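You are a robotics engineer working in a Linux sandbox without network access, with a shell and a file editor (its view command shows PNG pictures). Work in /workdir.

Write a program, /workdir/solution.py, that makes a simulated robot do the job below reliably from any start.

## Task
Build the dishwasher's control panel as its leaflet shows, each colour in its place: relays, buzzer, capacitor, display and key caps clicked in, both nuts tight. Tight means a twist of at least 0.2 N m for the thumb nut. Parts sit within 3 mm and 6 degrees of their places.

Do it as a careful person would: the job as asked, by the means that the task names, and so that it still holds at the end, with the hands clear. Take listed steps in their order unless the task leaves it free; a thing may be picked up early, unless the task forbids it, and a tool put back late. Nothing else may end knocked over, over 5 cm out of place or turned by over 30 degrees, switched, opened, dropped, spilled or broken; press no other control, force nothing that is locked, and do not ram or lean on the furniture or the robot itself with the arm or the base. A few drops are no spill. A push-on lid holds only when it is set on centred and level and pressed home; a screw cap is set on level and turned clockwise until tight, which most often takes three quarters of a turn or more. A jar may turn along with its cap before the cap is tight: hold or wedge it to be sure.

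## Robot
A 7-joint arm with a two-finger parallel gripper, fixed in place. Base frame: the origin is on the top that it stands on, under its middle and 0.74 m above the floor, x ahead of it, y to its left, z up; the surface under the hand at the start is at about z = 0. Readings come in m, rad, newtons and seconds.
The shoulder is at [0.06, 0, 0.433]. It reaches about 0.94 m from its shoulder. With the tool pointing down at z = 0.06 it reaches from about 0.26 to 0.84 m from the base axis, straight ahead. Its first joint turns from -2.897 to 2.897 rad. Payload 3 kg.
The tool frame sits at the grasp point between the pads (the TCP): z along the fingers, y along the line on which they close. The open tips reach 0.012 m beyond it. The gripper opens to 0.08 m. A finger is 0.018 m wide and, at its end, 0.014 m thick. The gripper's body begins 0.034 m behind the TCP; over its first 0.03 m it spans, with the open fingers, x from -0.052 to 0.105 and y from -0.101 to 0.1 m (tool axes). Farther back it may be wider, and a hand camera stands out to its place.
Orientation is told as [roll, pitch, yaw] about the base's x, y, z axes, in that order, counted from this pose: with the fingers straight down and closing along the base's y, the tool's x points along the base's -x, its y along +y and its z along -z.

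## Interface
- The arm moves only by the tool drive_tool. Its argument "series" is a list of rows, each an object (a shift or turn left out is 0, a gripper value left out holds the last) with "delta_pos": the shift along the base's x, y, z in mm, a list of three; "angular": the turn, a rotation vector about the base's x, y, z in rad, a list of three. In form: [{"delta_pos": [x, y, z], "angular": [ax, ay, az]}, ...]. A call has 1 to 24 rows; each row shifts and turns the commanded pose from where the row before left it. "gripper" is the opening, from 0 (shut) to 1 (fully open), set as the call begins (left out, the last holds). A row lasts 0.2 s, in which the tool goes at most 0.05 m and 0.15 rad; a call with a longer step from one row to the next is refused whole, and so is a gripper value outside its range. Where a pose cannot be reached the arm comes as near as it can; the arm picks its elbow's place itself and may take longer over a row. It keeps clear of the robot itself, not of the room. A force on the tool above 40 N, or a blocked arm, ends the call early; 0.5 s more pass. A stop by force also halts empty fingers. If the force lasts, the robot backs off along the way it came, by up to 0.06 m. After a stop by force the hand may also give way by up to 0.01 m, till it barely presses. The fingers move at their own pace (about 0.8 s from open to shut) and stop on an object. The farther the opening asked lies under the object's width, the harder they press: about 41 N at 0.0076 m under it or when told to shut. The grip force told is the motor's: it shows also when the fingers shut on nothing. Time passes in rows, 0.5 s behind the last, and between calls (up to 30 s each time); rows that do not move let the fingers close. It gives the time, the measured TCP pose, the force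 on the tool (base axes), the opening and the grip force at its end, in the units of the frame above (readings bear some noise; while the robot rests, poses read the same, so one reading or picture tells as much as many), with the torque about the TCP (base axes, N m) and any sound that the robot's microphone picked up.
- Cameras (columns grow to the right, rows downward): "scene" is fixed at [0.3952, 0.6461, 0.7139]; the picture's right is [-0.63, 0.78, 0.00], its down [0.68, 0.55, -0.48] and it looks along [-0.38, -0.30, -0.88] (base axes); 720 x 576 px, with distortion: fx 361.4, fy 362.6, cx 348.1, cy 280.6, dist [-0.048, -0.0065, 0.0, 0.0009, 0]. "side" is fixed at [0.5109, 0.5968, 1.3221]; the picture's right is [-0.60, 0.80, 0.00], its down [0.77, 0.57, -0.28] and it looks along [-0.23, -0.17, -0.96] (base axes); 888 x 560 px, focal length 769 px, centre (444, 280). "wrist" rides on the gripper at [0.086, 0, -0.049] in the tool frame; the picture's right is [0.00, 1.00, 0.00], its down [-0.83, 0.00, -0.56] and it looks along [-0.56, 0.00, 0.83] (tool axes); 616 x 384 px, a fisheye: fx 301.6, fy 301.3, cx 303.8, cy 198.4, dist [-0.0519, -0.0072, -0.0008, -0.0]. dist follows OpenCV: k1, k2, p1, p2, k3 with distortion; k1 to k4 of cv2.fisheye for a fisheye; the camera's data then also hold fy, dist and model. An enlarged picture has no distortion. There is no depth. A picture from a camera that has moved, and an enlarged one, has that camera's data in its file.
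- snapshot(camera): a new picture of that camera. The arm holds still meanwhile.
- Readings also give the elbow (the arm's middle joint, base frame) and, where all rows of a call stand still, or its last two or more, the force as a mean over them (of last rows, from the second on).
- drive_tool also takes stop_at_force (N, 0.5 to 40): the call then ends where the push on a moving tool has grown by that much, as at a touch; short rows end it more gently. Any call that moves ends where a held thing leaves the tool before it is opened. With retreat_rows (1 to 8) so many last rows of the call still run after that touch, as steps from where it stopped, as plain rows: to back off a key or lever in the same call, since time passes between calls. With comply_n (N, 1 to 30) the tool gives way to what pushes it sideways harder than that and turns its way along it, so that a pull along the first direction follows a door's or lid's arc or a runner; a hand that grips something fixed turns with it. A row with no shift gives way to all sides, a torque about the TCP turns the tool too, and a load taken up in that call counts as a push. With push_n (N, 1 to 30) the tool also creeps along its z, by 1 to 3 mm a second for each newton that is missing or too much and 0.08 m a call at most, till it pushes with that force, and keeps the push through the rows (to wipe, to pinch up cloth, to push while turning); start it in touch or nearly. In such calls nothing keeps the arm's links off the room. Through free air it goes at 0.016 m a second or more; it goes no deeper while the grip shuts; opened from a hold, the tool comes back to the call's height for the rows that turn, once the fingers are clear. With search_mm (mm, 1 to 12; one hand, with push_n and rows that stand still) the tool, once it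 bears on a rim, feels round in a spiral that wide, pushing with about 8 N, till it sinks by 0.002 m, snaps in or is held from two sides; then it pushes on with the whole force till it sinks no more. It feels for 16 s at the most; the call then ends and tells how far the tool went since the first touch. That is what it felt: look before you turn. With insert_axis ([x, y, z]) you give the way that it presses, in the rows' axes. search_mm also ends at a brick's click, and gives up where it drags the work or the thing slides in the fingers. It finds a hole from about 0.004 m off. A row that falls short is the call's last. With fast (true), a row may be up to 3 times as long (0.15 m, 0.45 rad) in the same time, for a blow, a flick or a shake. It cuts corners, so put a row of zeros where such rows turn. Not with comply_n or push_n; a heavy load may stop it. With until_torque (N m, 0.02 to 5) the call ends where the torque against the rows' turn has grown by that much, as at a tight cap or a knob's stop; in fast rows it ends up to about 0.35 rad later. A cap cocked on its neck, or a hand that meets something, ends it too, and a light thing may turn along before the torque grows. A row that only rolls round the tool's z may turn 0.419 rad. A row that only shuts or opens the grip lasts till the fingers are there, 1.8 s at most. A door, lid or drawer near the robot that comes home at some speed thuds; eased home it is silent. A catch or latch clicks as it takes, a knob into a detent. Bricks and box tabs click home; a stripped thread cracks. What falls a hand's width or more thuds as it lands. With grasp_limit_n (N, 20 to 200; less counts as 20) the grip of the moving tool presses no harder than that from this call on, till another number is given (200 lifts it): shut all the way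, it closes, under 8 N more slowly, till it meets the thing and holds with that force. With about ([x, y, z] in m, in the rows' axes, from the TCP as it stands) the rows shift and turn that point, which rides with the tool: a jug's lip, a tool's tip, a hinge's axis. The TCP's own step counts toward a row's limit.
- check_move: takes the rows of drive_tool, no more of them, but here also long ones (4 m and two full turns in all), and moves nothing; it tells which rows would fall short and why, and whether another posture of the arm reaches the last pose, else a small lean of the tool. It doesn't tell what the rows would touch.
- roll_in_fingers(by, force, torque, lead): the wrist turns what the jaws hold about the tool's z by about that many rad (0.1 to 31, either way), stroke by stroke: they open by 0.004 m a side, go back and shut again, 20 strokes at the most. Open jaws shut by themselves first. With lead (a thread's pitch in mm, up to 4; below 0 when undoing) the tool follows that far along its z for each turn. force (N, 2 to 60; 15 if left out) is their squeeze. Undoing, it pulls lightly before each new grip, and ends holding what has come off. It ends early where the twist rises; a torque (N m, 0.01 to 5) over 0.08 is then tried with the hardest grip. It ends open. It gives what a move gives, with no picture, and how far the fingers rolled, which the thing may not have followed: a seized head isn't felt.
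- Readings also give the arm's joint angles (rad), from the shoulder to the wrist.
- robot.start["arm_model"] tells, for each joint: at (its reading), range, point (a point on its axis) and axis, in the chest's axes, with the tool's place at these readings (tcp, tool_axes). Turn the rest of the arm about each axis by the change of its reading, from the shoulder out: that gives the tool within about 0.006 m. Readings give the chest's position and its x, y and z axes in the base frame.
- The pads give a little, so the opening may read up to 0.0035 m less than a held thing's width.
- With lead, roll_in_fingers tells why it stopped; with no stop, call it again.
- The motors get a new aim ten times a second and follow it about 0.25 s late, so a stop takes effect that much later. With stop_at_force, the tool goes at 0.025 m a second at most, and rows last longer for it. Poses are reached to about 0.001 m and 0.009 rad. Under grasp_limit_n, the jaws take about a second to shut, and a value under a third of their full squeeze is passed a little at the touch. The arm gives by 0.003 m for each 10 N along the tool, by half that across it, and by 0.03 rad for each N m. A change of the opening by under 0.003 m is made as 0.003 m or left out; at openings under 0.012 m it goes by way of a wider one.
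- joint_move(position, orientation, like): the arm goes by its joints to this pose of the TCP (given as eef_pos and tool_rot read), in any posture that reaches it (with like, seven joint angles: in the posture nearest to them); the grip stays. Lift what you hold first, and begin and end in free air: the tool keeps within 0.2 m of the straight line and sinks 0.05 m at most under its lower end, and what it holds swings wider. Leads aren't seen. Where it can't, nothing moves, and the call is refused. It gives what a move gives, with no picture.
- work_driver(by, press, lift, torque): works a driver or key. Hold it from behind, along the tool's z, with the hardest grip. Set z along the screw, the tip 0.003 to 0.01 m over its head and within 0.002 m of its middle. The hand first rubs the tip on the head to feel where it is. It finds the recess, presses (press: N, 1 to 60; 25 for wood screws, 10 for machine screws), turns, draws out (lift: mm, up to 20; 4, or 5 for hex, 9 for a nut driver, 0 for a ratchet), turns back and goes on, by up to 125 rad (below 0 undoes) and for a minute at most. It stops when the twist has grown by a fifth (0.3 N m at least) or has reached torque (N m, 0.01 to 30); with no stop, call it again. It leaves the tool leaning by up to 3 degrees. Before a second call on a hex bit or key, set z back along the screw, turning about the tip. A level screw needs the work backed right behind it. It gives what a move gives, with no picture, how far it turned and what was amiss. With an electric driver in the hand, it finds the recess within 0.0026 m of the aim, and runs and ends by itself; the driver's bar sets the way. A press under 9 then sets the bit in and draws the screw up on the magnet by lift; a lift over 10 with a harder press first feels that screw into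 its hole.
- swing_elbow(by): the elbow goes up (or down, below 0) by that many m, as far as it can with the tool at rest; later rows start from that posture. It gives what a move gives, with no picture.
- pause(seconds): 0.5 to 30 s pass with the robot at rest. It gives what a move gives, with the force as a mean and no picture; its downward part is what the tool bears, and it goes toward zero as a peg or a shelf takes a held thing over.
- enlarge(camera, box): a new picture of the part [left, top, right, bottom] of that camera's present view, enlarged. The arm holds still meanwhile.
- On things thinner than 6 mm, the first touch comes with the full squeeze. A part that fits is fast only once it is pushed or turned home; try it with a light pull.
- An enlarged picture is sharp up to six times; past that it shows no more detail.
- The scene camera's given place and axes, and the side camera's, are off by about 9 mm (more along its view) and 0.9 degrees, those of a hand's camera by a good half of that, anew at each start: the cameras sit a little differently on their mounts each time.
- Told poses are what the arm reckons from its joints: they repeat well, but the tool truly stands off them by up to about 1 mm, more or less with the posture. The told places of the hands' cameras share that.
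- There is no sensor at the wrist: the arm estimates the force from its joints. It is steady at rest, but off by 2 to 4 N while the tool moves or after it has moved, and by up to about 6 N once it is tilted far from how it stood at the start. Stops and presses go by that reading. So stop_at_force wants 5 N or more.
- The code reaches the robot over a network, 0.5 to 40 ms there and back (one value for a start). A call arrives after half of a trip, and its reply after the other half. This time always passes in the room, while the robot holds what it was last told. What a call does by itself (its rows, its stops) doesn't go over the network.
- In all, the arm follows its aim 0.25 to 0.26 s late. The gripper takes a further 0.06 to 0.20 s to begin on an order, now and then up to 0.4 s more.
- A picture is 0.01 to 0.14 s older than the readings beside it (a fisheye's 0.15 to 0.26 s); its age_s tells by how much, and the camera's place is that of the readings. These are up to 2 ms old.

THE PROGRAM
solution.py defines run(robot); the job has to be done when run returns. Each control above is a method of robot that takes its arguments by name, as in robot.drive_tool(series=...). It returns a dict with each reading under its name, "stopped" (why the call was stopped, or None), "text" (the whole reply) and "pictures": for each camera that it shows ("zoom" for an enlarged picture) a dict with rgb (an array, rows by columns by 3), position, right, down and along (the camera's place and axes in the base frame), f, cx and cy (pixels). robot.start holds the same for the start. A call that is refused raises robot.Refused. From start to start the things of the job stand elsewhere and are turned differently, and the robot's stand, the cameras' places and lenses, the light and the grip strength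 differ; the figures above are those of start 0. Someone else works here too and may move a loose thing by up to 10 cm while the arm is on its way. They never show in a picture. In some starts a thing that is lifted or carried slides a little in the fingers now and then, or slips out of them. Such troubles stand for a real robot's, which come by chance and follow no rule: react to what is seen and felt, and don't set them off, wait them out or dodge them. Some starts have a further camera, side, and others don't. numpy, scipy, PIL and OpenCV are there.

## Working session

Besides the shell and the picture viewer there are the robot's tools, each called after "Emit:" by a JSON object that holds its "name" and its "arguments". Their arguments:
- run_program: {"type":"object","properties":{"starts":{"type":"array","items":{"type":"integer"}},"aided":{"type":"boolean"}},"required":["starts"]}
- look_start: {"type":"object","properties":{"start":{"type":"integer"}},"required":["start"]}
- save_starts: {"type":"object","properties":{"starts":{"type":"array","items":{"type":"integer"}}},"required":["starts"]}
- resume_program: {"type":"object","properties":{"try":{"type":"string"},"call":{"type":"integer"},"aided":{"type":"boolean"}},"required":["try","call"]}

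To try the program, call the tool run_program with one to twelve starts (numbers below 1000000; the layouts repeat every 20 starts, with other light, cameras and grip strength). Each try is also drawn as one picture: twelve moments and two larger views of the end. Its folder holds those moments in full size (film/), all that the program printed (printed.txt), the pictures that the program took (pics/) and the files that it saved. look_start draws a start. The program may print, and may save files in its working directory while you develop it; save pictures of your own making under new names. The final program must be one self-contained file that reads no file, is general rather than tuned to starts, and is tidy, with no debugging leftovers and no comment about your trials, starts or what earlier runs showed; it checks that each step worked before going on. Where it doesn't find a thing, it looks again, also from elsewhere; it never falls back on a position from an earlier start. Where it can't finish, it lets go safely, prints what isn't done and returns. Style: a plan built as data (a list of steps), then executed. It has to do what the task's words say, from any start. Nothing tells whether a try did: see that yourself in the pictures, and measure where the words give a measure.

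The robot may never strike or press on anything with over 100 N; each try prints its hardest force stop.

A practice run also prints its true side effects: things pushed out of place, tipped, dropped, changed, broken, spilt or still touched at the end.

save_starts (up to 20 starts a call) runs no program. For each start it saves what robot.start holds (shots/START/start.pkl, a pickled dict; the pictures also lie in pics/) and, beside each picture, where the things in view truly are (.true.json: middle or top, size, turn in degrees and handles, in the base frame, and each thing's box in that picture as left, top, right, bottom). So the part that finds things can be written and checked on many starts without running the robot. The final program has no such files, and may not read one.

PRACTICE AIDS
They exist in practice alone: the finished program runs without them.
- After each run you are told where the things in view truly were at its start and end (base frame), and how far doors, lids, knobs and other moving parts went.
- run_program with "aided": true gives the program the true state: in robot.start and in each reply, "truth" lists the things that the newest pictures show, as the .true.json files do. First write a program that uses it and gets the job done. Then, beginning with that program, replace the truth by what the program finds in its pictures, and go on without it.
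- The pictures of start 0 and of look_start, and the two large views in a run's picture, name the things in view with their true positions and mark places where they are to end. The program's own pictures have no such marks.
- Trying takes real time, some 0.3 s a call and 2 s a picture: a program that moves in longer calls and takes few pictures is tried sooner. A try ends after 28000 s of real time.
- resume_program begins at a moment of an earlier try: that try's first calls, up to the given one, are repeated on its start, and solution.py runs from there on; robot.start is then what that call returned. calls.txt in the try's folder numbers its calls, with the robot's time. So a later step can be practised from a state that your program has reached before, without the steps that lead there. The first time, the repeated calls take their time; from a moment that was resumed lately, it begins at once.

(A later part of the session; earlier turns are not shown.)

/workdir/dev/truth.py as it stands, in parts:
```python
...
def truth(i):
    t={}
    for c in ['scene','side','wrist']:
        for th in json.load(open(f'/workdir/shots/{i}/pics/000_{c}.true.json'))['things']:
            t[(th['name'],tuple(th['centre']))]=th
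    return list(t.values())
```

```bash
cd /workdir && cat src/d_arm.py src/e_view.py src/f_things.py src/g_find.py
```

```text
# ---------------------------------------------------------------- moving the arm

def rows_along(poses):
    rows = []
    for a, b in zip(poses, poses[1:]):
        step, spin = between(a, b)
        rows.append({'delta_pos': (step / MM).tolist(), 'angular': spin.tolist()})
    return rows


def still(count):
    return [{'delta_pos': [0.0, 0.0, 0.0]}] * count


class Arm:
    """The robot's controls in terms of poses, with the commanded pose kept as `aim`."""

    def __init__(self, robot):
        self.robot = robot
        self.read(robot.start)
        self.aim = self.pose

    def read(self, reply):
        roll, pitch, yaw = reply['tool_rot']
        self.pose = shift(*reply['eef_pos']) @ turn(Z, yaw) @ turn(Y, pitch) @ turn(X, roll) @ DOWN
        self.q = np.array(reply['joint angles'])
        self.gap = reply['finger_gap']
        self.force = np.array(reply['ft_force'])
        self.stopped = reply['stopped'] or ''
        self.text = reply['text']

    def call(self, control, **arguments):
        try:
            reply = getattr(self.robot, control)(**arguments)
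        except self.robot.Refused as refusal:
            raise Trouble(f'{control} was refused: {refusal}') from None
        if 'eef_pos' in reply:
            self.read(reply)
        return reply

    def swing(self, q):
        """Goes by the joints to the posture q."""
        goal = tool_pose(q)
        angles = Rotation.from_matrix((goal @ DOWN)[:3, :3]).as_euler('xyz')
        self.call('joint_move', position=goal[:3, 3].tolist(), orientation=angles.tolist(), like=q.tolist())
        self.aim = self.pose if self.stopped else goal

    def rows_to(self, goal, step):
        way, spin = between(self.aim, goal)
        count = int(np.clip(np.ceil(norm(way) / step), 1, 20))
        count = max(count, int(np.ceil(max(norm(way) / 0.045, norm(spin) / 0.135))))
        return rows_along(blend(self.aim, goal, np.linspace(0, 1, count + 1)))

    def slide(self, goal, step=0.02, **options):
        """Goes straight to the goal; tells whether it went the whole way."""
        self.call('drive_tool', series=self.rows_to(goal, step), **options)
        self.aim = self.pose if self.stopped else goal
        return not self.stopped

    def can_slide(self, *goals):
        rows = rows_along([self.aim, *goals])
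        return 'fall short' not in self.call('check_move', series=rows)['text']

    def jaws(self, opening, **options):
        self.call('drive_tool', series=still(1), gripper=float(np.clip(opening / 0.08, 0, 1)), **options)


# ---------------------------------------------------------------- pictures and outline fitting

def camera_pose(picture):
    pose = shift(*picture['position'])
    u, _, vt = np.linalg.svd(np.array([picture['right'], picture['down'], picture['along']]).T)
    pose[:3, :3] = u @ vt
    return pose


def to_pixels(local, picture):
    """Pixel places of points that are given in the camera's axes."""
    flat = local[..., :2] / np.maximum(local[..., 2:], 1e-4)
    if picture.get('model') == 'fisheye':
        aside = norm(local[..., :2])[..., None] + 1e-12
        angle = np.minimum(np.arctan2(aside, local[..., 2:]), 1.5)
        flat = local[..., :2] / aside * angle * np.polyval([*picture['dist'][::-1], 1], angle ** 2)
    return flat * [picture['f'], picture.get('fy', picture['f'])] + [picture['cx'] - 0.5, picture['cy'] - 0.5]


def sample(image, pixels):
    pixels = pixels.astype(np.float32).clip(-1e4, 1e4)
    return cv2.remap(image, pixels[..., 0], pixels[..., 1], cv2.INTER_LINEAR, borderMode=cv2.BORDER_REPLICATE)


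class View:
    """A picture of the hand camera, with the boxes that may hide things in it."""

    def __init__(self, picture, tool, correction, screens):
        self.picture, self.tool, self.screens = picture, tool, screens
        self.image = cv2.GaussianBlur(picture['rgb'].astype(np.float32), (0, 0), 0.9)
        self.lens = inverse(tool) @ camera_pose(picture)
        self.correct(correction)

    def correct(self, correction):
        self.camera = self.tool @ correction @ self.lens
        self.eye = self.camera[:3, 3]

    def project(self, points):
        return to_pixels((points - self.eye) @ self.camera[:3, :3], self.picture)

    def within(self, pixels, rim=3):
        size = np.array(self.image.shape[1::-1])
        return ((pixels > rim) & (pixels < size - rim) & (norm(pixels - size / 2) < 0.48 * size[0] * (
            1 if 'model' in self.picture else 2))[..., None]).all(-1)

    def sees(self, points):
        return self.within(self.project(points)) & ~self.screens.hide(points, self.eye, -1.5 * MM)

    def ground(self, pixels, z=0.0):
        """Where the rays through these pixels of an undistorted picture meet the height z."""
        flat = (pixels + 0.5 - [self.picture['cx'], self.picture['cy']]) / self.picture['f']
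        rays = np.concatenate([flat, np.ones_like(flat[..., :1])], -1) @ self.camera[:3, :3].T
        return self.eye + rays * (z - self.eye[Z]) / np.minimum(rays[..., 2:], -1e-3)

    def scale(self, point):
        """Pixels for each metre at this point."""
        return self.picture['f'] / max((point - self.eye) @ self.camera[:3, Z], 0.03)


def ring(x, y, radius, z, count=24):
    """Points and tangents on a level circle; sizes in mm."""
    a = np.arange(count) * 2 * np.pi / count
    return np.c_[(x + radius * np.cos(a)) * MM, (y + radius * np.sin(a)) * MM, 0 * a + z * MM,
                 -np.sin(a), np.cos(a), 0 * a]


def frame(x, y, length, width, z, spacing=5):
    """Points and tangents on a level rectangle; sizes in mm."""
    corners = np.array([(x + a * length / 2, y + b * width / 2, z) for a, b in ((-1, -1), (1, -1), (1, 1), (-1, 1))])
    edges = []
    for a, b in zip(corners, np.roll(corners, -1, 0)):
        span = norm(b - a)
        shares = np.linspace(2, span - 2, int(span / spacing) + 2)[:, None] / span
        edges.append(np.c_[(a + (b - a) * shares) * MM, 0 * shares + (b - a) / span])
    return np.vstack(edges)


@dataclass
class Trace:
    """A shape's outline in one view: body points, their pixels and the normals there."""
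    view: View
    points: np.ndarray
    pixels: np.ndarray
    normals: np.ndarray
    offsets: np.ndarray = None
    scores: np.ndarray = None

    def scan(self, image, reach):
        """The image along each normal, averaged a little along the outline."""
        self.offsets = np.arange(-reach, reach + 1.0)
        lines = self.pixels[:, None] + self.normals[:, None] * self.offsets[:, None]
        along = self.normals[:, None, ::-1] * [1.5, -1.5]
        return (sample(image, lines - along) + sample(image, lines) + sample(image, lines + along)) / 3

    def moved(self, pose):
        return ((self.view.project(carry(pose, self.points)) - self.pixels) * self.normals).sum(-1)

    def peaks(self, spread):
        """The offset and the score of the best peak near each point."""
        s = self.scores
        peak = np.pad((s[:, 1:-1] >= s[:, 2:]) & (s[:, 1:-1] > s[:, :-2]), ((0, 0), (1, 1)))
        k = np.argmax(s * peak * np.exp(-0.5 * (self.offsets / spread) ** 2), 1).clip(1, s.shape[1] - 2)
        i = np.arange(len(s))
        a, b, c = s[i, k - 1], s[i, k], s[i, k + 1]
        return self.offsets[k] + (0.5 * (a - c) / np.minimum(a - 2 * b + c, -1e-6)).clip(-1, 1), b * peak[i, k]


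def blur_rows(rows, sigma):
    return cv2.GaussianBlur(rows, (2 * int(3 * sigma) + 3, 1), sigma, borderType=cv2.BORDER_REPLICATE)


@dataclass
class Drawing:
    """A large thing, known in pictures by its edges."""
    boxes: Boxes
    edges: np.ndarray

    def trace(self, view, pose, reach):
        world = carry(pose, self.edges[:, :3])
        seen = view.sees(world) & ~self.boxes.at(pose).hide(world, view.eye)
        if seen.sum() < 8:
            return None
        pixels = view.project(world[seen])
        along = view.project(world[seen] + self.edges[seen, 3:] @ pose[:3, :3].T * 1e-4) - pixels
        trace = Trace(view, self.edges[seen, :3], pixels, along[:, ::-1] * [1, -1] / norm(along)[:, None])
        pixel_reach = reach * view.scale(world[seen].mean(0))
        slope = norm(np.gradient(trace.scan(view.image, int(pixel_reach) + 4), axis=1))
        trace.scores = blur_rows(slope / (slope + 5), max(pixel_reach / 8, 0.6))
        return trace


@dataclass
class Solid:
    """A small convex thing of one colour, known in pictures by its silhouette."""
    boxes: Boxes
    hull: np.ndarray

    def silhouette(self, view, pose):
        pixels = view.project(carry(pose, self.hull)).astype(np.float32)
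        order = cv2.convexHull(pixels, returnPoints=False)[:, 0]
        return self.hull[order], pixels[order]

    def cover(self, view, pose, grow=0.0):
        """Mask of the pixels that the thing covers, grown by some pixels."""
        mask = np.zeros(view.image.shape[:2], np.uint8)
        cv2.fillConvexPoly(mask, np.round(self.silhouette(view, pose)[1]).clip(-9999, 9999).astype(np.int32), 1)
        if grow < 0:
            return cv2.distanceTransform(mask, cv2.DIST_L2, 3) > -grow
        return cv2.distanceTransform(1 - mask, cv2.DIST_L2, 3) <= grow

    def likeness(self, view, pose):
        """For each pixel the chance that its colour is the thing's rather than that of what is round it."""
        size = view.scale(pose[:3, 3]) * self.boxes.halves.min()
        inside = self.cover(view, pose, -0.2 * size) & view.open
        around = self.cover(view, pose, 1.3 * size) & ~self.cover(view, pose, 0.25 * size)
        shares = []
        for mask in (inside, around):
            counts = np.bincount(view.bins[mask], minlength=np.prod(COLOUR_BINS)).reshape(COLOUR_BINS)
            shares.append(gaussian_filter(counts / max(mask.sum(), 1), 0.9).ravel())
        return (shares[0] / (shares[0] + shares[1] + 1e-6)).astype(np.float32)[view.bins]

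    def trace(self, view, pose, reach):
        points, pixels = (np.vstack([v, v[:1]]) for v in self.silhouette(view, pose))
        run = np.r_[0, np.cumsum(norm(np.diff(pixels, axis=0)))]
        marks = np.linspace(0, run[-1], 80, endpoint=False)
        points = np.stack([np.interp(marks, run, v) for v in points.T], 1)
        along = np.diff(pixels, axis=0)[np.searchsorted(run, marks, 'right') - 1]
        normals = along[:, ::-1] * [1, -1] / norm(along)[:, None]
        seen = view.sees(carry(pose, points))
        if seen.sum() < 8:
            return None
        trace = Trace(view, points[seen], view.project(carry(pose, points[seen])), normals[seen])
        pixel_reach = reach * view.scale(pose[:3, 3])
        sigma = max(pixel_reach / 4, 1.0)
        inside = blur_rows(trace.scan(self.likeness(view, pose), int(1.5 * pixel_reach) + 5), sigma)
        trace.scores = np.maximum(-np.gradient(inside, axis=1) * sigma * 2.5, 0)
        return trace


def slopes(function, count):
    """The value of a function at zero and its derivatives there."""
    value = function(np.zeros(count))
    return value, np.stack([(function(step) - value) / 1e-5 for step in 1e-5 * np.eye(count)], 1)


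def robust_step(misses, jacobian, weights, spread, prior, drift):
    """The change of the unknowns that explains most of the misses and keeps near what was expected."""
    step = np.zeros(len(prior))
    for width in spread * np.array([2, 1.4, 1, 0.7, 0.5, 0.5]):
        w = weights / (1 + ((misses - jacobian @ step) / width) ** 2)
        step = np.linalg.solve(jacobian.T @ (jacobian * w[:, None]) + np.diag(prior ** -2.0),
                               jacobian.T @ (w * misses) - drift / prior ** 2)
    return step


def fit(shape, views, pose, play, reach, axes=np.eye(4)):
    """Moves a shape till its outline lies on the pictures; gives the pose and the share that matches.

    play is how far the pose may be off, as shifts along and turns about the given axes.
    """
    play = np.maximum(play, 1e-6)
    pivot = shift(*pose[:3, 3]) @ shift(*-axes[:3, 3]) @ axes
    placed = lambda six: pivot @ nudge(six) @ inverse(pivot) @ pose
    chance = np.random.default_rng(0)
    total, spread = np.zeros(6), play
    finest = max(0.8 * MM, 2 / max(view.scale(pose[:3, 3]) for view in views))
    for stage in [reach, *(r for r in reach * 0.5 ** np.arange(6) if r > finest), finest, finest]:
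        traces = [t for t in (shape.trace(view, placed(total), stage) for view in views) if t]
        if not traces:
            return pose, 0.0
        jacobian = slopes(lambda six: np.concatenate([t.moved(placed(total + six)) for t in traces]), 6)[1]
        pixel_stage = stage * traces[0].view.scale(pose[:3, 3])
        if stage > finest:
            steps = chance.normal(size=(1500, 6)) * spread * chance.choice([0.3, 1.0], (1500, 1))
            moves = np.split(steps @ jacobian.T, np.cumsum([len(t.points) for t in traces]), 1)
            score = sum(t.scores[np.arange(len(t.points)), np.rint(m - t.offsets[0]).astype(int).clip(
                0, len(t.offsets) - 1)].sum(1) for t, m in zip(traces, moves)) / len(jacobian)
            total = total + steps[np.argmax(score - 0.004 * (((total + steps) / play) ** 2).sum(1))]
            spread = spread * 0.6
        else:
            misses, weights = np.concatenate([t.peaks(pixel_stage) for t in traces], 1)
            total = total + robust_step(misses, jacobian, weights, pixel_stage / 2, play, total)
    return placed(total), float(np.mean((abs(misses) < 0.75 * pixel_stage) & (weights > 0.25)))


# ---------------------------------------------------------------- the things (mm, in the panel's axes)

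STUDS = ((-118, -4), (118, 18))
STUD_TOP = 63.5
KEYS = [(-22 + 30 * k, -22) for k in range(5)]
RELAYS = [(-94 + 30 * k, 21) for k in range(3)]


def block(x, y, length, width, z0, z1):
    return x - length / 2, x + length / 2, y - width / 2, y + width / 2, z0, z1


HOUSING = Drawing(
    Boxes.spanning(block(0, 0, 300, 120, 0, 5.8), *(block(0, s * 48.5, 270, 3, 0, 24) for s in (-1, 1)),
                   *(block(s * 133.5, 0, 3, 100, 0, 24) for s in (-1, 1)),
                   *(block(0, s * 36, 200, 6, 0, 18) for s in (-1, 1)), *(block(*s, 8, 8, 0, STUD_TOP) for s in STUDS)),
    np.vstack([frame(0, 0, 300, 120, 5.8, 8), frame(0, 0, 270, 100, 24, 8), frame(0, 0, 264, 94, 24, 8),
               *(frame(0, s * 36, 200, 6, 18, 10) for s in (-1, 1)),
               *(ring(*s, 3, STUD_TOP, 16) for s in STUDS), *(ring(*s, 8, 18, 16) for s in STUDS)]))
BOARD = Drawing(
    Boxes.spanning(block(0, 0, 256, 88, 0, 2.5), block(4, 17, 26, 28, 0, 23.7), block(-64, 21, 85, 33, 0, 7.5),
                   block(-72, -22, 55, 27, 0, 8.6), block(46, 21, 27, 27, 0, 7.5), block(83, 21, 19, 19, 0, 9.6),
                   *(block(*key, 14, 12, 0, 14.5) for key in KEYS)),
    np.vstack([frame(0, 0, 256, 88, 2.5, 8), frame(4, 17, 26, 28, 23.7), *(ring(*s, 4.7, 2.5) for s in STUDS),
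               *(frame(*key, 14, 12, 14.5) for key in KEYS), ring(46, 21, 11.3, 7.5), ring(46, 21, 13.85, 7.5),
               ring(83, 21, 7.3, 9.6), ring(83, 21, 9.85, 9.6),
               *(frame(*relay, 20.8 + w, 28.8 + w, 7.5) for relay in RELAYS for w in (0, 4)),
               *(frame(-72, -22, 50.8 + w, 22.8 + w, 8.6) for w in (0, 4))]))
FASCIA = Drawing(
    Boxes.spanning(block(0, 0, 270, 100, 0, 27), block(0, 16, 80, 14, 0, 41)),
    np.vstack([frame(0, 0, 270, 100, 27, 8), frame(0, 0, 270, 100, 0, 12), frame(0, 16, 80, 14, 41),
               frame(-72, -22, 48, 20, 27), *(frame(*key, 20.8, 16.8, 27, 4) for key in KEYS),
               *(ring(*s, 4.5, 27) for s in STUDS)]))


def rounded_box(size, edge):
    half = np.array(size) / 2
    tips = np.vstack([np.eye(3), (1 - np.eye(3)) * 0.5 ** 0.5, np.full((1, 3), 3 ** -0.5)])
    hull = (CORNERS[:, None] * (half - edge + edge * tips)).reshape(-1, 3)
    return Solid(Boxes(np.eye(4)[None], half[None] * MM), hull * MM)


def turned(*profile):
    """A solid of revolution from (radius, z) pairs."""
    half = abs(np.array(profile)).max(0)[[0, 0, 1]]
    return Solid(Boxes(np.eye(4)[None], half[None] * MM), np.vstack([ring(0, 0, r, z, 32)[:, :3] for r, z in profile]))


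RELAY = rounded_box((20, 28, 21), 1)
DISPLAY = rounded_box((50, 22, 24), 0.3)
KEY_CAP = rounded_box((20, 16, 28), 1.5)
BUZZER = turned((11, 7.5), (10.5, 8), (11, -7.5), (10.5, -8))
CAPACITOR = turned((5.5, 10.5), (7, 9), (7, -9), (5.5, -10.5))
NUT = turned((13.3, 7.5), (13.3, -0.5), (8, -7.5))
LEAFLET = Boxes.spanning((-210, 210, 0, 327, -150, 0)).at(shift(0, 0.234) @ turn(X, 54 * DEG))


# ---------------------------------------------------------------- finding things

COLOUR_BINS = (24, 40, 40)


def shades(image):
    """Brightness, redness and blueness on a log scale."""
    red, green, blue = np.moveaxis(np.log(image + 6), -1, 0)
    return np.stack([(red + green + blue) / 3, red - green, blue - green], -1)


def top_view(view, centre, half, cell, z):
    """The picture laid flat at height z: shades, and which cells were really seen."""
    steps = np.arange(-half, half, cell)
    points = shift(centre[X] + steps[None], centre[Y] + steps[:, None], z)[..., :3, 3]
    coarse = points[::3, ::3]
    seen = view.sees(coarse.reshape(-1, 3)).reshape(coarse.shape[:2]).astype(np.uint8)
    seen = cv2.resize(cv2.erode(seen, np.ones((2, 2))), points.shape[:2], interpolation=cv2.INTER_NEAREST)
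    return points, shades(sample(view.image, view.project(points))), seen > 0


def find_slabs(points, member, seen, size, count=3):
    """Poses of the rectangles of this size that best fill the member cells and leave a free rim."""
    cell = points[0, 1, X] - points[0, 0, X]
    inner = np.round(np.array(size) / cell).astype(int) | 1
    outer = inner + 2 * round(0.012 / cell)
    maps = np.dstack([member & seen, seen]).astype(np.float32)
    middle = (np.array(member.shape) - 1) / 2
    found = []
    for yaw in np.arange(0, 180, 3):
        warp = cv2.getRotationMatrix2D(middle.tolist(), float(yaw), 1)
        turned_maps = cv2.warpAffine(maps, warp, member.shape)
        inside, whole = (cv2.boxFilter(turned_maps, -1, box.tolist(), normalize=False, borderType=cv2.BORDER_CONSTANT)
                         for box in (inner, outer))
        rim = whole - inside
        score = (inside[..., 0] / (0.7 * inside[..., 1] + 0.3 * inner.prod())
                 - (rim[..., 0] + 30) / (rim[..., 1] + 30))
        row, col = np.unravel_index(np.argmax(score), score.shape)
        x, y = points[0, 0, :2] + cell * (cv2.invertAffineTransform(warp) @ [col, row, 1])
        found.append((score[row, col], shift(x, y) @ turn(Z, yaw * DEG)))
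    best = []
    for score, pose in sorted(found, key=lambda f: -f[0]):
        if score > 0.3 and all(norm(pose[:2, 3] - other[:2, 3]) > 0.08 for _, other in best):
            best.append((score, pose))
    return best[:count]


def calibrate(views, panel, correction):
    """The housing's pose and the camera's true seat on the hand, from pictures of the housing."""
    mount = views[0].lens
    starts = [fit(HOUSING, [view], panel, [0.006, 0.006, 0.004, 0.01, 0.01, 0.02], 0.012)[0] for view in views]
    prior = np.array([0.1, 0.1, 2e-4, 2e-4, 2e-4, 1] + [0.005] * 3 + [0.01] * 3)
    total = np.zeros(12)
    for reach in np.array([1.5, 1.5, 1.2, 1.0, 1.0]) * MM:
        traces = [t for t in (HOUSING.trace(view, start, reach) for view, start in zip(views, starts)) if t]
        peaks, weights = np.concatenate([t.peaks(1.5) for t in traces], 1)

        def moved(step):
            for view in views:
                view.correct(correction @ mount @ nudge((total + step)[6:]) @ inverse(mount))
            return np.concatenate([t.moved(panel @ nudge((total + step)[:6])) for t in traces])

        for _ in range(2):
            now, jacobian = slopes(moved, 12)
            total = total + robust_step(peaks - now, jacobian, weights, max(np.median(abs(peaks - now)), 1), prior, total)
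        misses = peaks - moved(np.zeros(12))
        starts = [panel @ nudge(total[:6])] * len(views)
    return starts[0], correction @ mount @ nudge(total[6:]) @ inverse(mount), np.mean(abs(misses) < 1)
```

```bash
cd /workdir; cat dev/x2.py; cat dev/data.py; cat dev/build.py; ls dev runs
```

```text
import pickle,time
np.set_printoptions(precision=3,suppress=True,linewidth=170)
HH={0:(.242,.4,-90),2:(.242,.25,-90),4:(.242,.35,-90),5:(.242,.2,-90),6:(.242,.35,-90),9:(.242,.3,-90),10:(.242,-.3,-90),7:(.222,-.2,-90),12:(.242,-.2,-90),15:(.242,.09,-90),16:(.242,.4,-90),19:(.14,.35,-90),17:(.096,-.237,-135)}
for k in (1,3,8,11,13,14,18): HH[k]=(.171,-.171,-135)
import os
START=int(os.getcwd().split('start')[-1]) if 'start' in os.getcwd() else 0
CAM=shift(.086,0,-.049)@turn(Y,-0.597)
def viewpose(target,dist,yaw,tilt):
    R=turn(Z,yaw)@turn(Y,tilt)@DOWN
    return shift(*target)@R@turn(Y,-0.597)@shift(0,0,-dist)@inverse(CAM)
def run(robot):
    a=Arm(robot); h=HH[START%20]; P=shift(h[0],h[1])@turn(Z,h[2]*DEG)
    obst=STAND+(Boxes.spanning((-150,150,-60,60,0,65),(-900,900,430,600,0,900),(-800,-590,-900,900,0,900),(-700,700,-700,700,0,30))+Boxes.spanning((-215,215,0,335,-150,5)).at(shift(0,.234)@turn(X,54*DEG))).at(P)
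    out=[]
    def go(T,obst=obst):
        if hand(.08).clearance(T[None],obst)[0]<0.012: print('blocked'); return False
        t=time.time(); b=best_posture([T],obst,a.q)
        if not b: print('no posture'); return False
        r=route(a.q,b[1][0],hand(.08),obst)
        if not r: print('no route'); return False
        for q in r:
            n=int(abs((q-a.q)*JOINT_WEIGHTS).max()/1.0)+1
            for w in np.linspace(a.q,q,n+1)[1:]:
                try: a.swing(w)
                except Trouble as e: print(e,a.q,w); return False
                if abs(a.q-w).max()>0.03 or a.stopped: print('dev',w,a.q-w,a.stopped)
        return True
    def pic(name,boxes=()):
        a.call('pause',seconds=.5)
        out.append((name,a.pose,a.q,a.call('snapshot',camera='wrist')['pictures']['wrist']))
        for b in boxes: out.append((name+'z',a.pose,a.q,a.call('enlarge',camera='wrist',box=b)['pictures']['zoom']))
    az=np.arctan2(a.pose[1,3],a.pose[0,3]-.06)
    T=shift(.06)@turn(Z,az)@shift(.33,0,.42)@turn(Y,.5)@DOWN
    go(T,STAND); pic('scan')
    for x in (-.3,0,.3):
        t=(P@shift(x,.04))[:3,3]; az=np.arctan2(t[1],t[0]-.06)
        for tilt in (.5,.7,.9,.3):
            if go(viewpose(t,.42,az,tilt)): pic('survey',[[119,13,489,383]]); break
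    t=P[:3,3]+[0,0,.02]; az=np.arctan2(t[1],t[0]-.06)
    for yaw,tilt in ((0,.8),(-1.5,.45),(1.5,.45),(3.1,.2),(.7,.8),(-.7,.8)):
        if go(viewpose(t,.27,az+yaw,tilt)): pic('cal',[[119,13,489,383]])
    pickle.dump(out,open('views.pkl','wb'))
import pickle,glob,time,sys
sys.path.insert(0,'/workdir/dev'); from mv import tile; from truth import truth
np.set_printoptions(precision=2,suppress=True,linewidth=170)
CAL=pickle.load(open('/workdir/dev/cal.pkl','rb'))
def shape_of(n):
    for k,s in (('relay',RELAY),('display',DISPLAY),('key cap',KEY_CAP),('buzzer',BUZZER),('capacitor',CAPACITOR),('nut',NUT),('board',BOARD),('fascia',FASCIA)):
        if k in n: return s
def true_pose(t):
    s=shape_of(t['name']); P=shift(*t['centre'][:2])@turn(Z,t['yaw']*DEG)
    if isinstance(s,Drawing): return P
    if t['tilt']: return P@shift(z=s.boxes.halves[0,1])@turn(X,np.pi/2)
    return P@shift(z=s.boxes.halves[0,2])
def load(d,names=('calz','surveyz')):
    P,C,m=CAL[d]
    return P,[View(p,T,C,hand(.08)[:9].at(T)+STAND+LEAFLET.at(P)+HOUSING.boxes.at(P)) for n,T,q,p in pickle.load(open(d+'/views.pkl','rb')) if n in names],[t for t in truth(int(d.split('start')[-1])) if shape_of(t['name'])]
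import sys,glob
src=''.join(open(f).read() for f in sorted(glob.glob('/workdir/src/[a-z]_*.py')))
if len(sys.argv)>1: src+='\n\n'+''.join(open(f).read() for f in sys.argv[1:])
open('/workdir/solution.py','w').write(src)
compile(src,'solution.py','exec'); print(src.count('\n'),'lines')
dev:
__pycache__
base.py
build.py
cal.pkl
data.py
fit0.py
lay.py
m_b.py
m_f.py
m_h.py
m_p.py
mont.py
mv.py
ortho0.py
t1.py
t2.py
t3.py
t4.py
t_kin.py
truth.py
x1.py
x2.py
x3.py

runs:
003_start2
004_start12
005_start0
006_start0
007_start0
008_start9
009_start0
010_start0
011_start0
012_start0
013_start1
013_start17
014_start10
014_start14
014_start15
014_start19
014_start5
014_start7
015_start19
```

```bash
cd /workdir && cat dev/truth.py dev/lay.py dev/mv.py; python3 - <<'E'
import sys; sys.path.insert(0,'dev')
from truth import truth
for t in truth(0): print(t)
E
ls shots/0 shots/0/pics runs/015_start19
```

```text
import json
def truth(i):
    t={}
    for c in ['scene','side','wrist']:
        for th in json.load(open(f'/workdir/shots/{i}/pics/000_{c}.true.json'))['things']:
            t[(th['name'],tuple(th['centre']))]=th
    return list(t.values())
import sys; sys.path.insert(0,'/workdir/dev')
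from truth import truth
import numpy as np, cv2
H={0:(.242,.4,-90),2:(.242,.25,-90),4:(.242,.35,-90),5:(.242,.2,-90),6:(.242,.35,-90),9:(.242,.3,-90),10:(.242,-.3,-90),7:(.222,-.2,-90),12:(.242,-.2,-90),15:(.242,.09,-90),16:(.242,.4,-90),19:(.14,.35,-90),17:(.096,-.237,-135)}
for k in (1,3,8,11,13,14,18): H[k]=(.171,-.171,-135)
col={'cir':(0,140,0),'pan':(200,200,200),'bla':(40,40,40),'blu':(255,60,0),'ora':(0,140,255),'dis':(90,0,0),'rou':(0,0,0),'bro':(20,60,120),'red':(0,0,255),'whi':(255,255,255),'yel':(0,255,255),'pur':(200,0,160),'gre':(0,220,0),'thu':(0,170,210)}
def draw(i,S=330):
    im=np.full((int(1.3*S),int(1.0*S),3),150,np.uint8); y0=0.9 if H[i][1]>0 else 0.45
    P=lambda x,y:(int((x+.32)*S),int((y0-y)*S))
    def rect(x,y,a,b,yaw,c,f=True):
        R=np.array([[np.cos(yaw),-np.sin(yaw)],[np.sin(yaw),np.cos(yaw)]])
        pts=np.array([P(*(R@np.array(q)+[x,y])) for q in [(-a/2,-b/2),(a/2,-b/2),(a/2,b/2),(-a/2,b/2)]])
        cv2.fillPoly(im,[pts],c) if f else cv2.polylines(im,[pts],True,c,1)
    h=H[i]; rect(h[0],h[1],.3,.12,np.radians(h[2]),(120,60,20))
    R=np.radians(h[2]+90); rect(h[0]+.33*np.cos(R),h[1]+.33*np.sin(R),.42,.19,np.radians(h[2]),(220,220,220))
    for t in truth(i):
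        if 'leaflet' in t['name']: continue
        s=t['size']; a,b=(s[0],s[2]) if t['tilt'] else s[:2]
        rect(*t['centre'][:2],a,b,np.radians(t['yaw']),col[t['name'][:3]])
    rect(-.027,.042,.346,.342,0,(0,0,0),False)
    cv2.circle(im,P(.06,0),int(.26*S),(0,0,255),1); cv2.circle(im,P(.06,0),2,(0,0,255),1)
    cv2.putText(im,str(i),(4,16),0,.6,(0,0,0),2)
    return im
for n,ks in enumerate((range(10),range(10,20))):
    ims=[draw(i) for i in ks]; cv2.imwrite(f'/workdir/pics/m{n+1}.png',np.vstack([np.hstack(ims[:5]),np.hstack(ims[5:])]))
import sys,pickle,cv2,numpy as np
def tile(ims,out,cols,size):
    o=[]
    for im in ims:
        s=size/max(im.shape[:2]); o.append(cv2.resize(im,None,fx=s,fy=s,interpolation=cv2.INTER_AREA if s<1 else cv2.INTER_CUBIC))
    H=max(i.shape[0] for i in o); W=max(i.shape[1] for i in o); rows=-(-len(o)//cols); m=np.zeros((rows*H,min(cols,len(o))*W,3),np.uint8)
    for k,i in enumerate(o): m[k//cols*H:k//cols*H+i.shape[0],k%cols*W:k%cols*W+i.shape[1]]=i
    cv2.imwrite(out,m[:,:,::-1])
if __name__=='__main__':
    ims=[]
    for d in sys.argv[4:]:
        ims+=[v[3]['rgb'] for v in pickle.load(open(d+'/views.pkl','rb')) if v[0] in sys.argv[1].split(',')]
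    tile(ims,'/workdir/pics/m1.png',int(sys.argv[2]),int(sys.argv[3]))
{'name': 'circuit board', 'centre': [0.071, 0.61, 0.012], 'size': [0.256, 0.088, 0.024], 'yaw': -130.0, 'tilt': 0, 'foot_top_z': [0.0, 0.024], 'box': [291, 94, 455, 247]}
{'name': 'panel fascia', 'centre': [0.211, 0.058, 0.021], 'size': [0.27, 0.1, 0.041], 'yaw': -90.0, 'tilt': 0, 'foot_top_z': [0.0, 0.041], 'box': [47, 223, 144, 280]}
{'name': 'black relay', 'centre': [0.324, 0.573, 0.011], 'size': [0.02, 0.028, 0.021], 'yaw': 19.0, 'tilt': 0, 'foot_top_z': [0.0, 0.021], 'box': [334, 293, 353, 312]}
{'name': 'blue relay', 'centre': [0.275, 0.591, 0.011], 'size': [0.02, 0.028, 0.021], 'yaw': 25.0, 'tilt': 0, 'foot_top_z': [0.0, 0.021], 'box': [347, 276, 367, 296]}
{'name': 'orange relay', 'centre': [0.231, 0.698, 0.011], 'size': [0.02, 0.028, 0.021], 'yaw': -1.0, 'tilt': 0, 'foot_top_z': [0.0, 0.021], 'box': [409, 257, 431, 275]}
{'name': 'display module', 'centre': [0.338, 0.185, 0.012], 'size': [0.05, 0.022, 0.024], 'yaw': -53.0, 'tilt': 0, 'foot_top_z': [0.0, 0.024], 'box': [138, 285, 159, 310]}
{'name': 'round buzzer', 'centre': [0.341, 0.497, 0.008], 'size': [0.022, 0.022, 0.016], 'yaw': -146.0, 'tilt': 0, 'foot_top_z': [0.0, 0.016], 'box': [296, 302, 308, 315]}
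{'name': 'brown capacitor', 'centre': [0.388, 0.663, 0.007], 'size': [0.014, 0.014, 0.021], 'yaw': -128.0, 'tilt': 90, 'foot_top_z': [0.0, 0.014], 'box': [377, 312, 390, 322]}
{'name': 'red key cap', 'centre': [0.38, 0.121, 0.008], 'size': [0.02, 0.016, 0.028], 'yaw': 151.0, 'tilt': 90, 'foot_top_z': [0.0, 0.016], 'box': [127, 297, 143, 312]}
{'name': 'white key cap', 'centre': [0.392, 0.037, 0.008], 'size': [0.02, 0.016, 0.028], 'yaw': -149.0, 'tilt': 90, 'foot_top_z': [0.0, 0.016], 'box': [103, 295, 118, 310]}
{'name': 'yellow key cap', 'centre': [0.41, 0.505, 0.008], 'size': [0.02, 0.016, 0.028], 'yaw': -8.0, 'tilt': 90, 'foot_top_z': [0.0, 0.016], 'box': [299, 321, 314, 332]}
{'name': 'purple key cap', 'centre': [0.465, 0.072, 0.008], 'size': [0.02, 0.016, 0.028], 'yaw': -154.0, 'tilt': 90, 'foot_top_z': [0.0, 0.016], 'box': [126, 315, 140, 328]}
{'name': 'green key cap', 'centre': [0.429, 0.248, 0.008], 'size': [0.02, 0.016, 0.028], 'yaw': 176.0, 'tilt': 90, 'foot_top_z': [0.0, 0.016]}
{'name': 'thumb nut', 'centre': [0.363, 0.345, 0.008], 'size': [0.027, 0.027, 0.015], 'yaw': 86.0, 'tilt': 0, 'foot_top_z': [0.0, 0.015], 'box': [217, 305, 233, 318]}
{'name': 'thumb nut', 'centre': [0.532, 0.105, 0.008], 'size': [0.027, 0.027, 0.015], 'yaw': 177.0, 'tilt': 0, 'foot_top_z': [0.0, 0.015]}
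runs/015_start19:
calls.txt
film
film.png
pics
printed.txt
solution.py

shots/0:
pics
start.pkl

shots/0/pics:
000_scene.json
000_scene.png
000_scene.true.json
000_side.json
000_side.png
000_side.true.json
000_wrist.json
000_wrist.png
000_wrist.true.json
```

View /workdir/start0/pics/000_side.png

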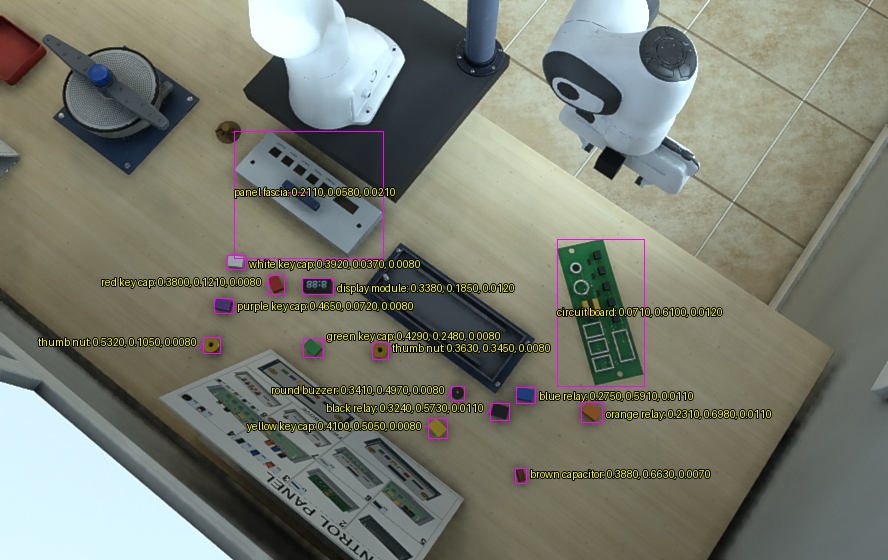

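```bash
cd /workdir && python3 dev/lay.py && cat dev/x3.py | head -50; sed -n 1,30p runs/015_start19/calls.txt | cut -c1-200
```

```text
np.set_printoptions(precision=3,suppress=True,linewidth=170)
def run(robot):
    a=Arm(robot); obst=STAND+Boxes.spanning((-700,700,-700,900,0,70),(470,700,140,560,0,270))
    sc=robot.start['pictures']['scene']
    def go(T,ob=obst):
        b=best_posture([T],ob,a.q)
        for q in route(a.q,b[1][0],hand(.08),ob):
            n=int(abs((q-a.q)*JOINT_WEIGHTS).max()/1.0)+1
            for w in np.linspace(a.q,q,n+1)[1:]: a.swing(w)
    def show(half):
        c=np.array([.42,-.12,.36]); d=sc['position']-c
        R=turn(Z,np.arctan2(d[1],d[0])+np.pi)@turn(Y,1.55)@DOWN
        go(shift(*c)@R); a.call('pause',seconds=.5)
        p=to_pixels((c-sc['position'])@camera_pose(sc)[:3,:3],sc)
        a.call('enlarge',camera='scene',box=[int(p[0]-half),int(p[1]-half),int(p[0]+half),int(p[1]+half)])
    for xy,yaw,w,z,half in (((.37+.0014,-.05-.016),5,.014,.042,150),((.28,.589),58,.028,.018,45),((.329,.202),0,.027,.016,45)):
        T=shift(*xy,z)@turn(Z,yaw*DEG)@DOWN
        go(shift(z=.1)@T); a.jaws(w+.016); a.slide(T,.004,stop_at_force=8); a.jaws(0); print(a.gap,a.pose[:3,3]); a.slide(shift(z=.15)@T,.01)
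        a.call('snapshot',camera='wrist')
        show(half); print(a.gap,a.stopped)
        go(shift(z=.15)@T); a.slide(T,.004,stop_at_force=8); a.jaws(w+.016); a.slide(shift(z=.1)@T)
    # guard margins at the plate
    def probe(name,T,d):
        go(shift(z=.1)@T,STAND); a.slide(T); 
        t=a.call('check_move',series=[{'delta_pos':list(d)}]*24)['text']; print(name,a.pose[:3,3],a.q,t[:150]); a.slide(shift(z=.1)@T)
    probe('palm side z.06',shift(.2,-.08,.06)@turn(Z,np.pi)@DOWN@shift(0,0,0),(-2,0,0)) if 0 else 0
    probe('palm over plate',shift(.07,-.2,.10)@turn(Z,0)@DOWN,(0,0,-2))
    probe('palm end',shift(.0,-.27,.05)@turn(Z,0)@DOWN,(0,2,0))
    probe('black box',shift(.0,-.22,.04)@turn(Z,np.pi/2)@DOWN,(0,2,0))
    probe('link0',shift(.26,.02,.10)@turn(Z,np.pi)@DOWN,(-4,0,0))
    probe('link0 palm',shift(.28,.0,.10)@turn(Z,np.pi/2)@DOWN,(-3,0,0))
1 1.5 s joint_move
2 5.4 s joint_move
3 6.6 s joint_move
4 7.8 s drive_tool
5 12.3 s drive_tool
6 13.4 s drive_tool
7 18.2 s drive_tool
8 18.2 s snapshot
9 20.7 s joint_move
10 23.4 s joint_move
11 24.4 s pause
12 24.5 s enlarge
13 26.9 s joint_move
14 33.5 s drive_tool
15 34.6 s drive_tool
16 36.2 s drive_tool
17 38.2 s joint_move
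18 39.2 s joint_move
19 40.3 s joint_move
20 41.3 s joint_move
21 42.4 s joint_move
22 44.1 s drive_tool
23 73.5 s drive_tool
24 74.6 s drive_tool
25 78.2 s drive_tool
26 78.2 s snapshot
27 79.8 s joint_move
28 81.7 s joint_move
29 82.8 s joint_move
30 83.9 s pause
```

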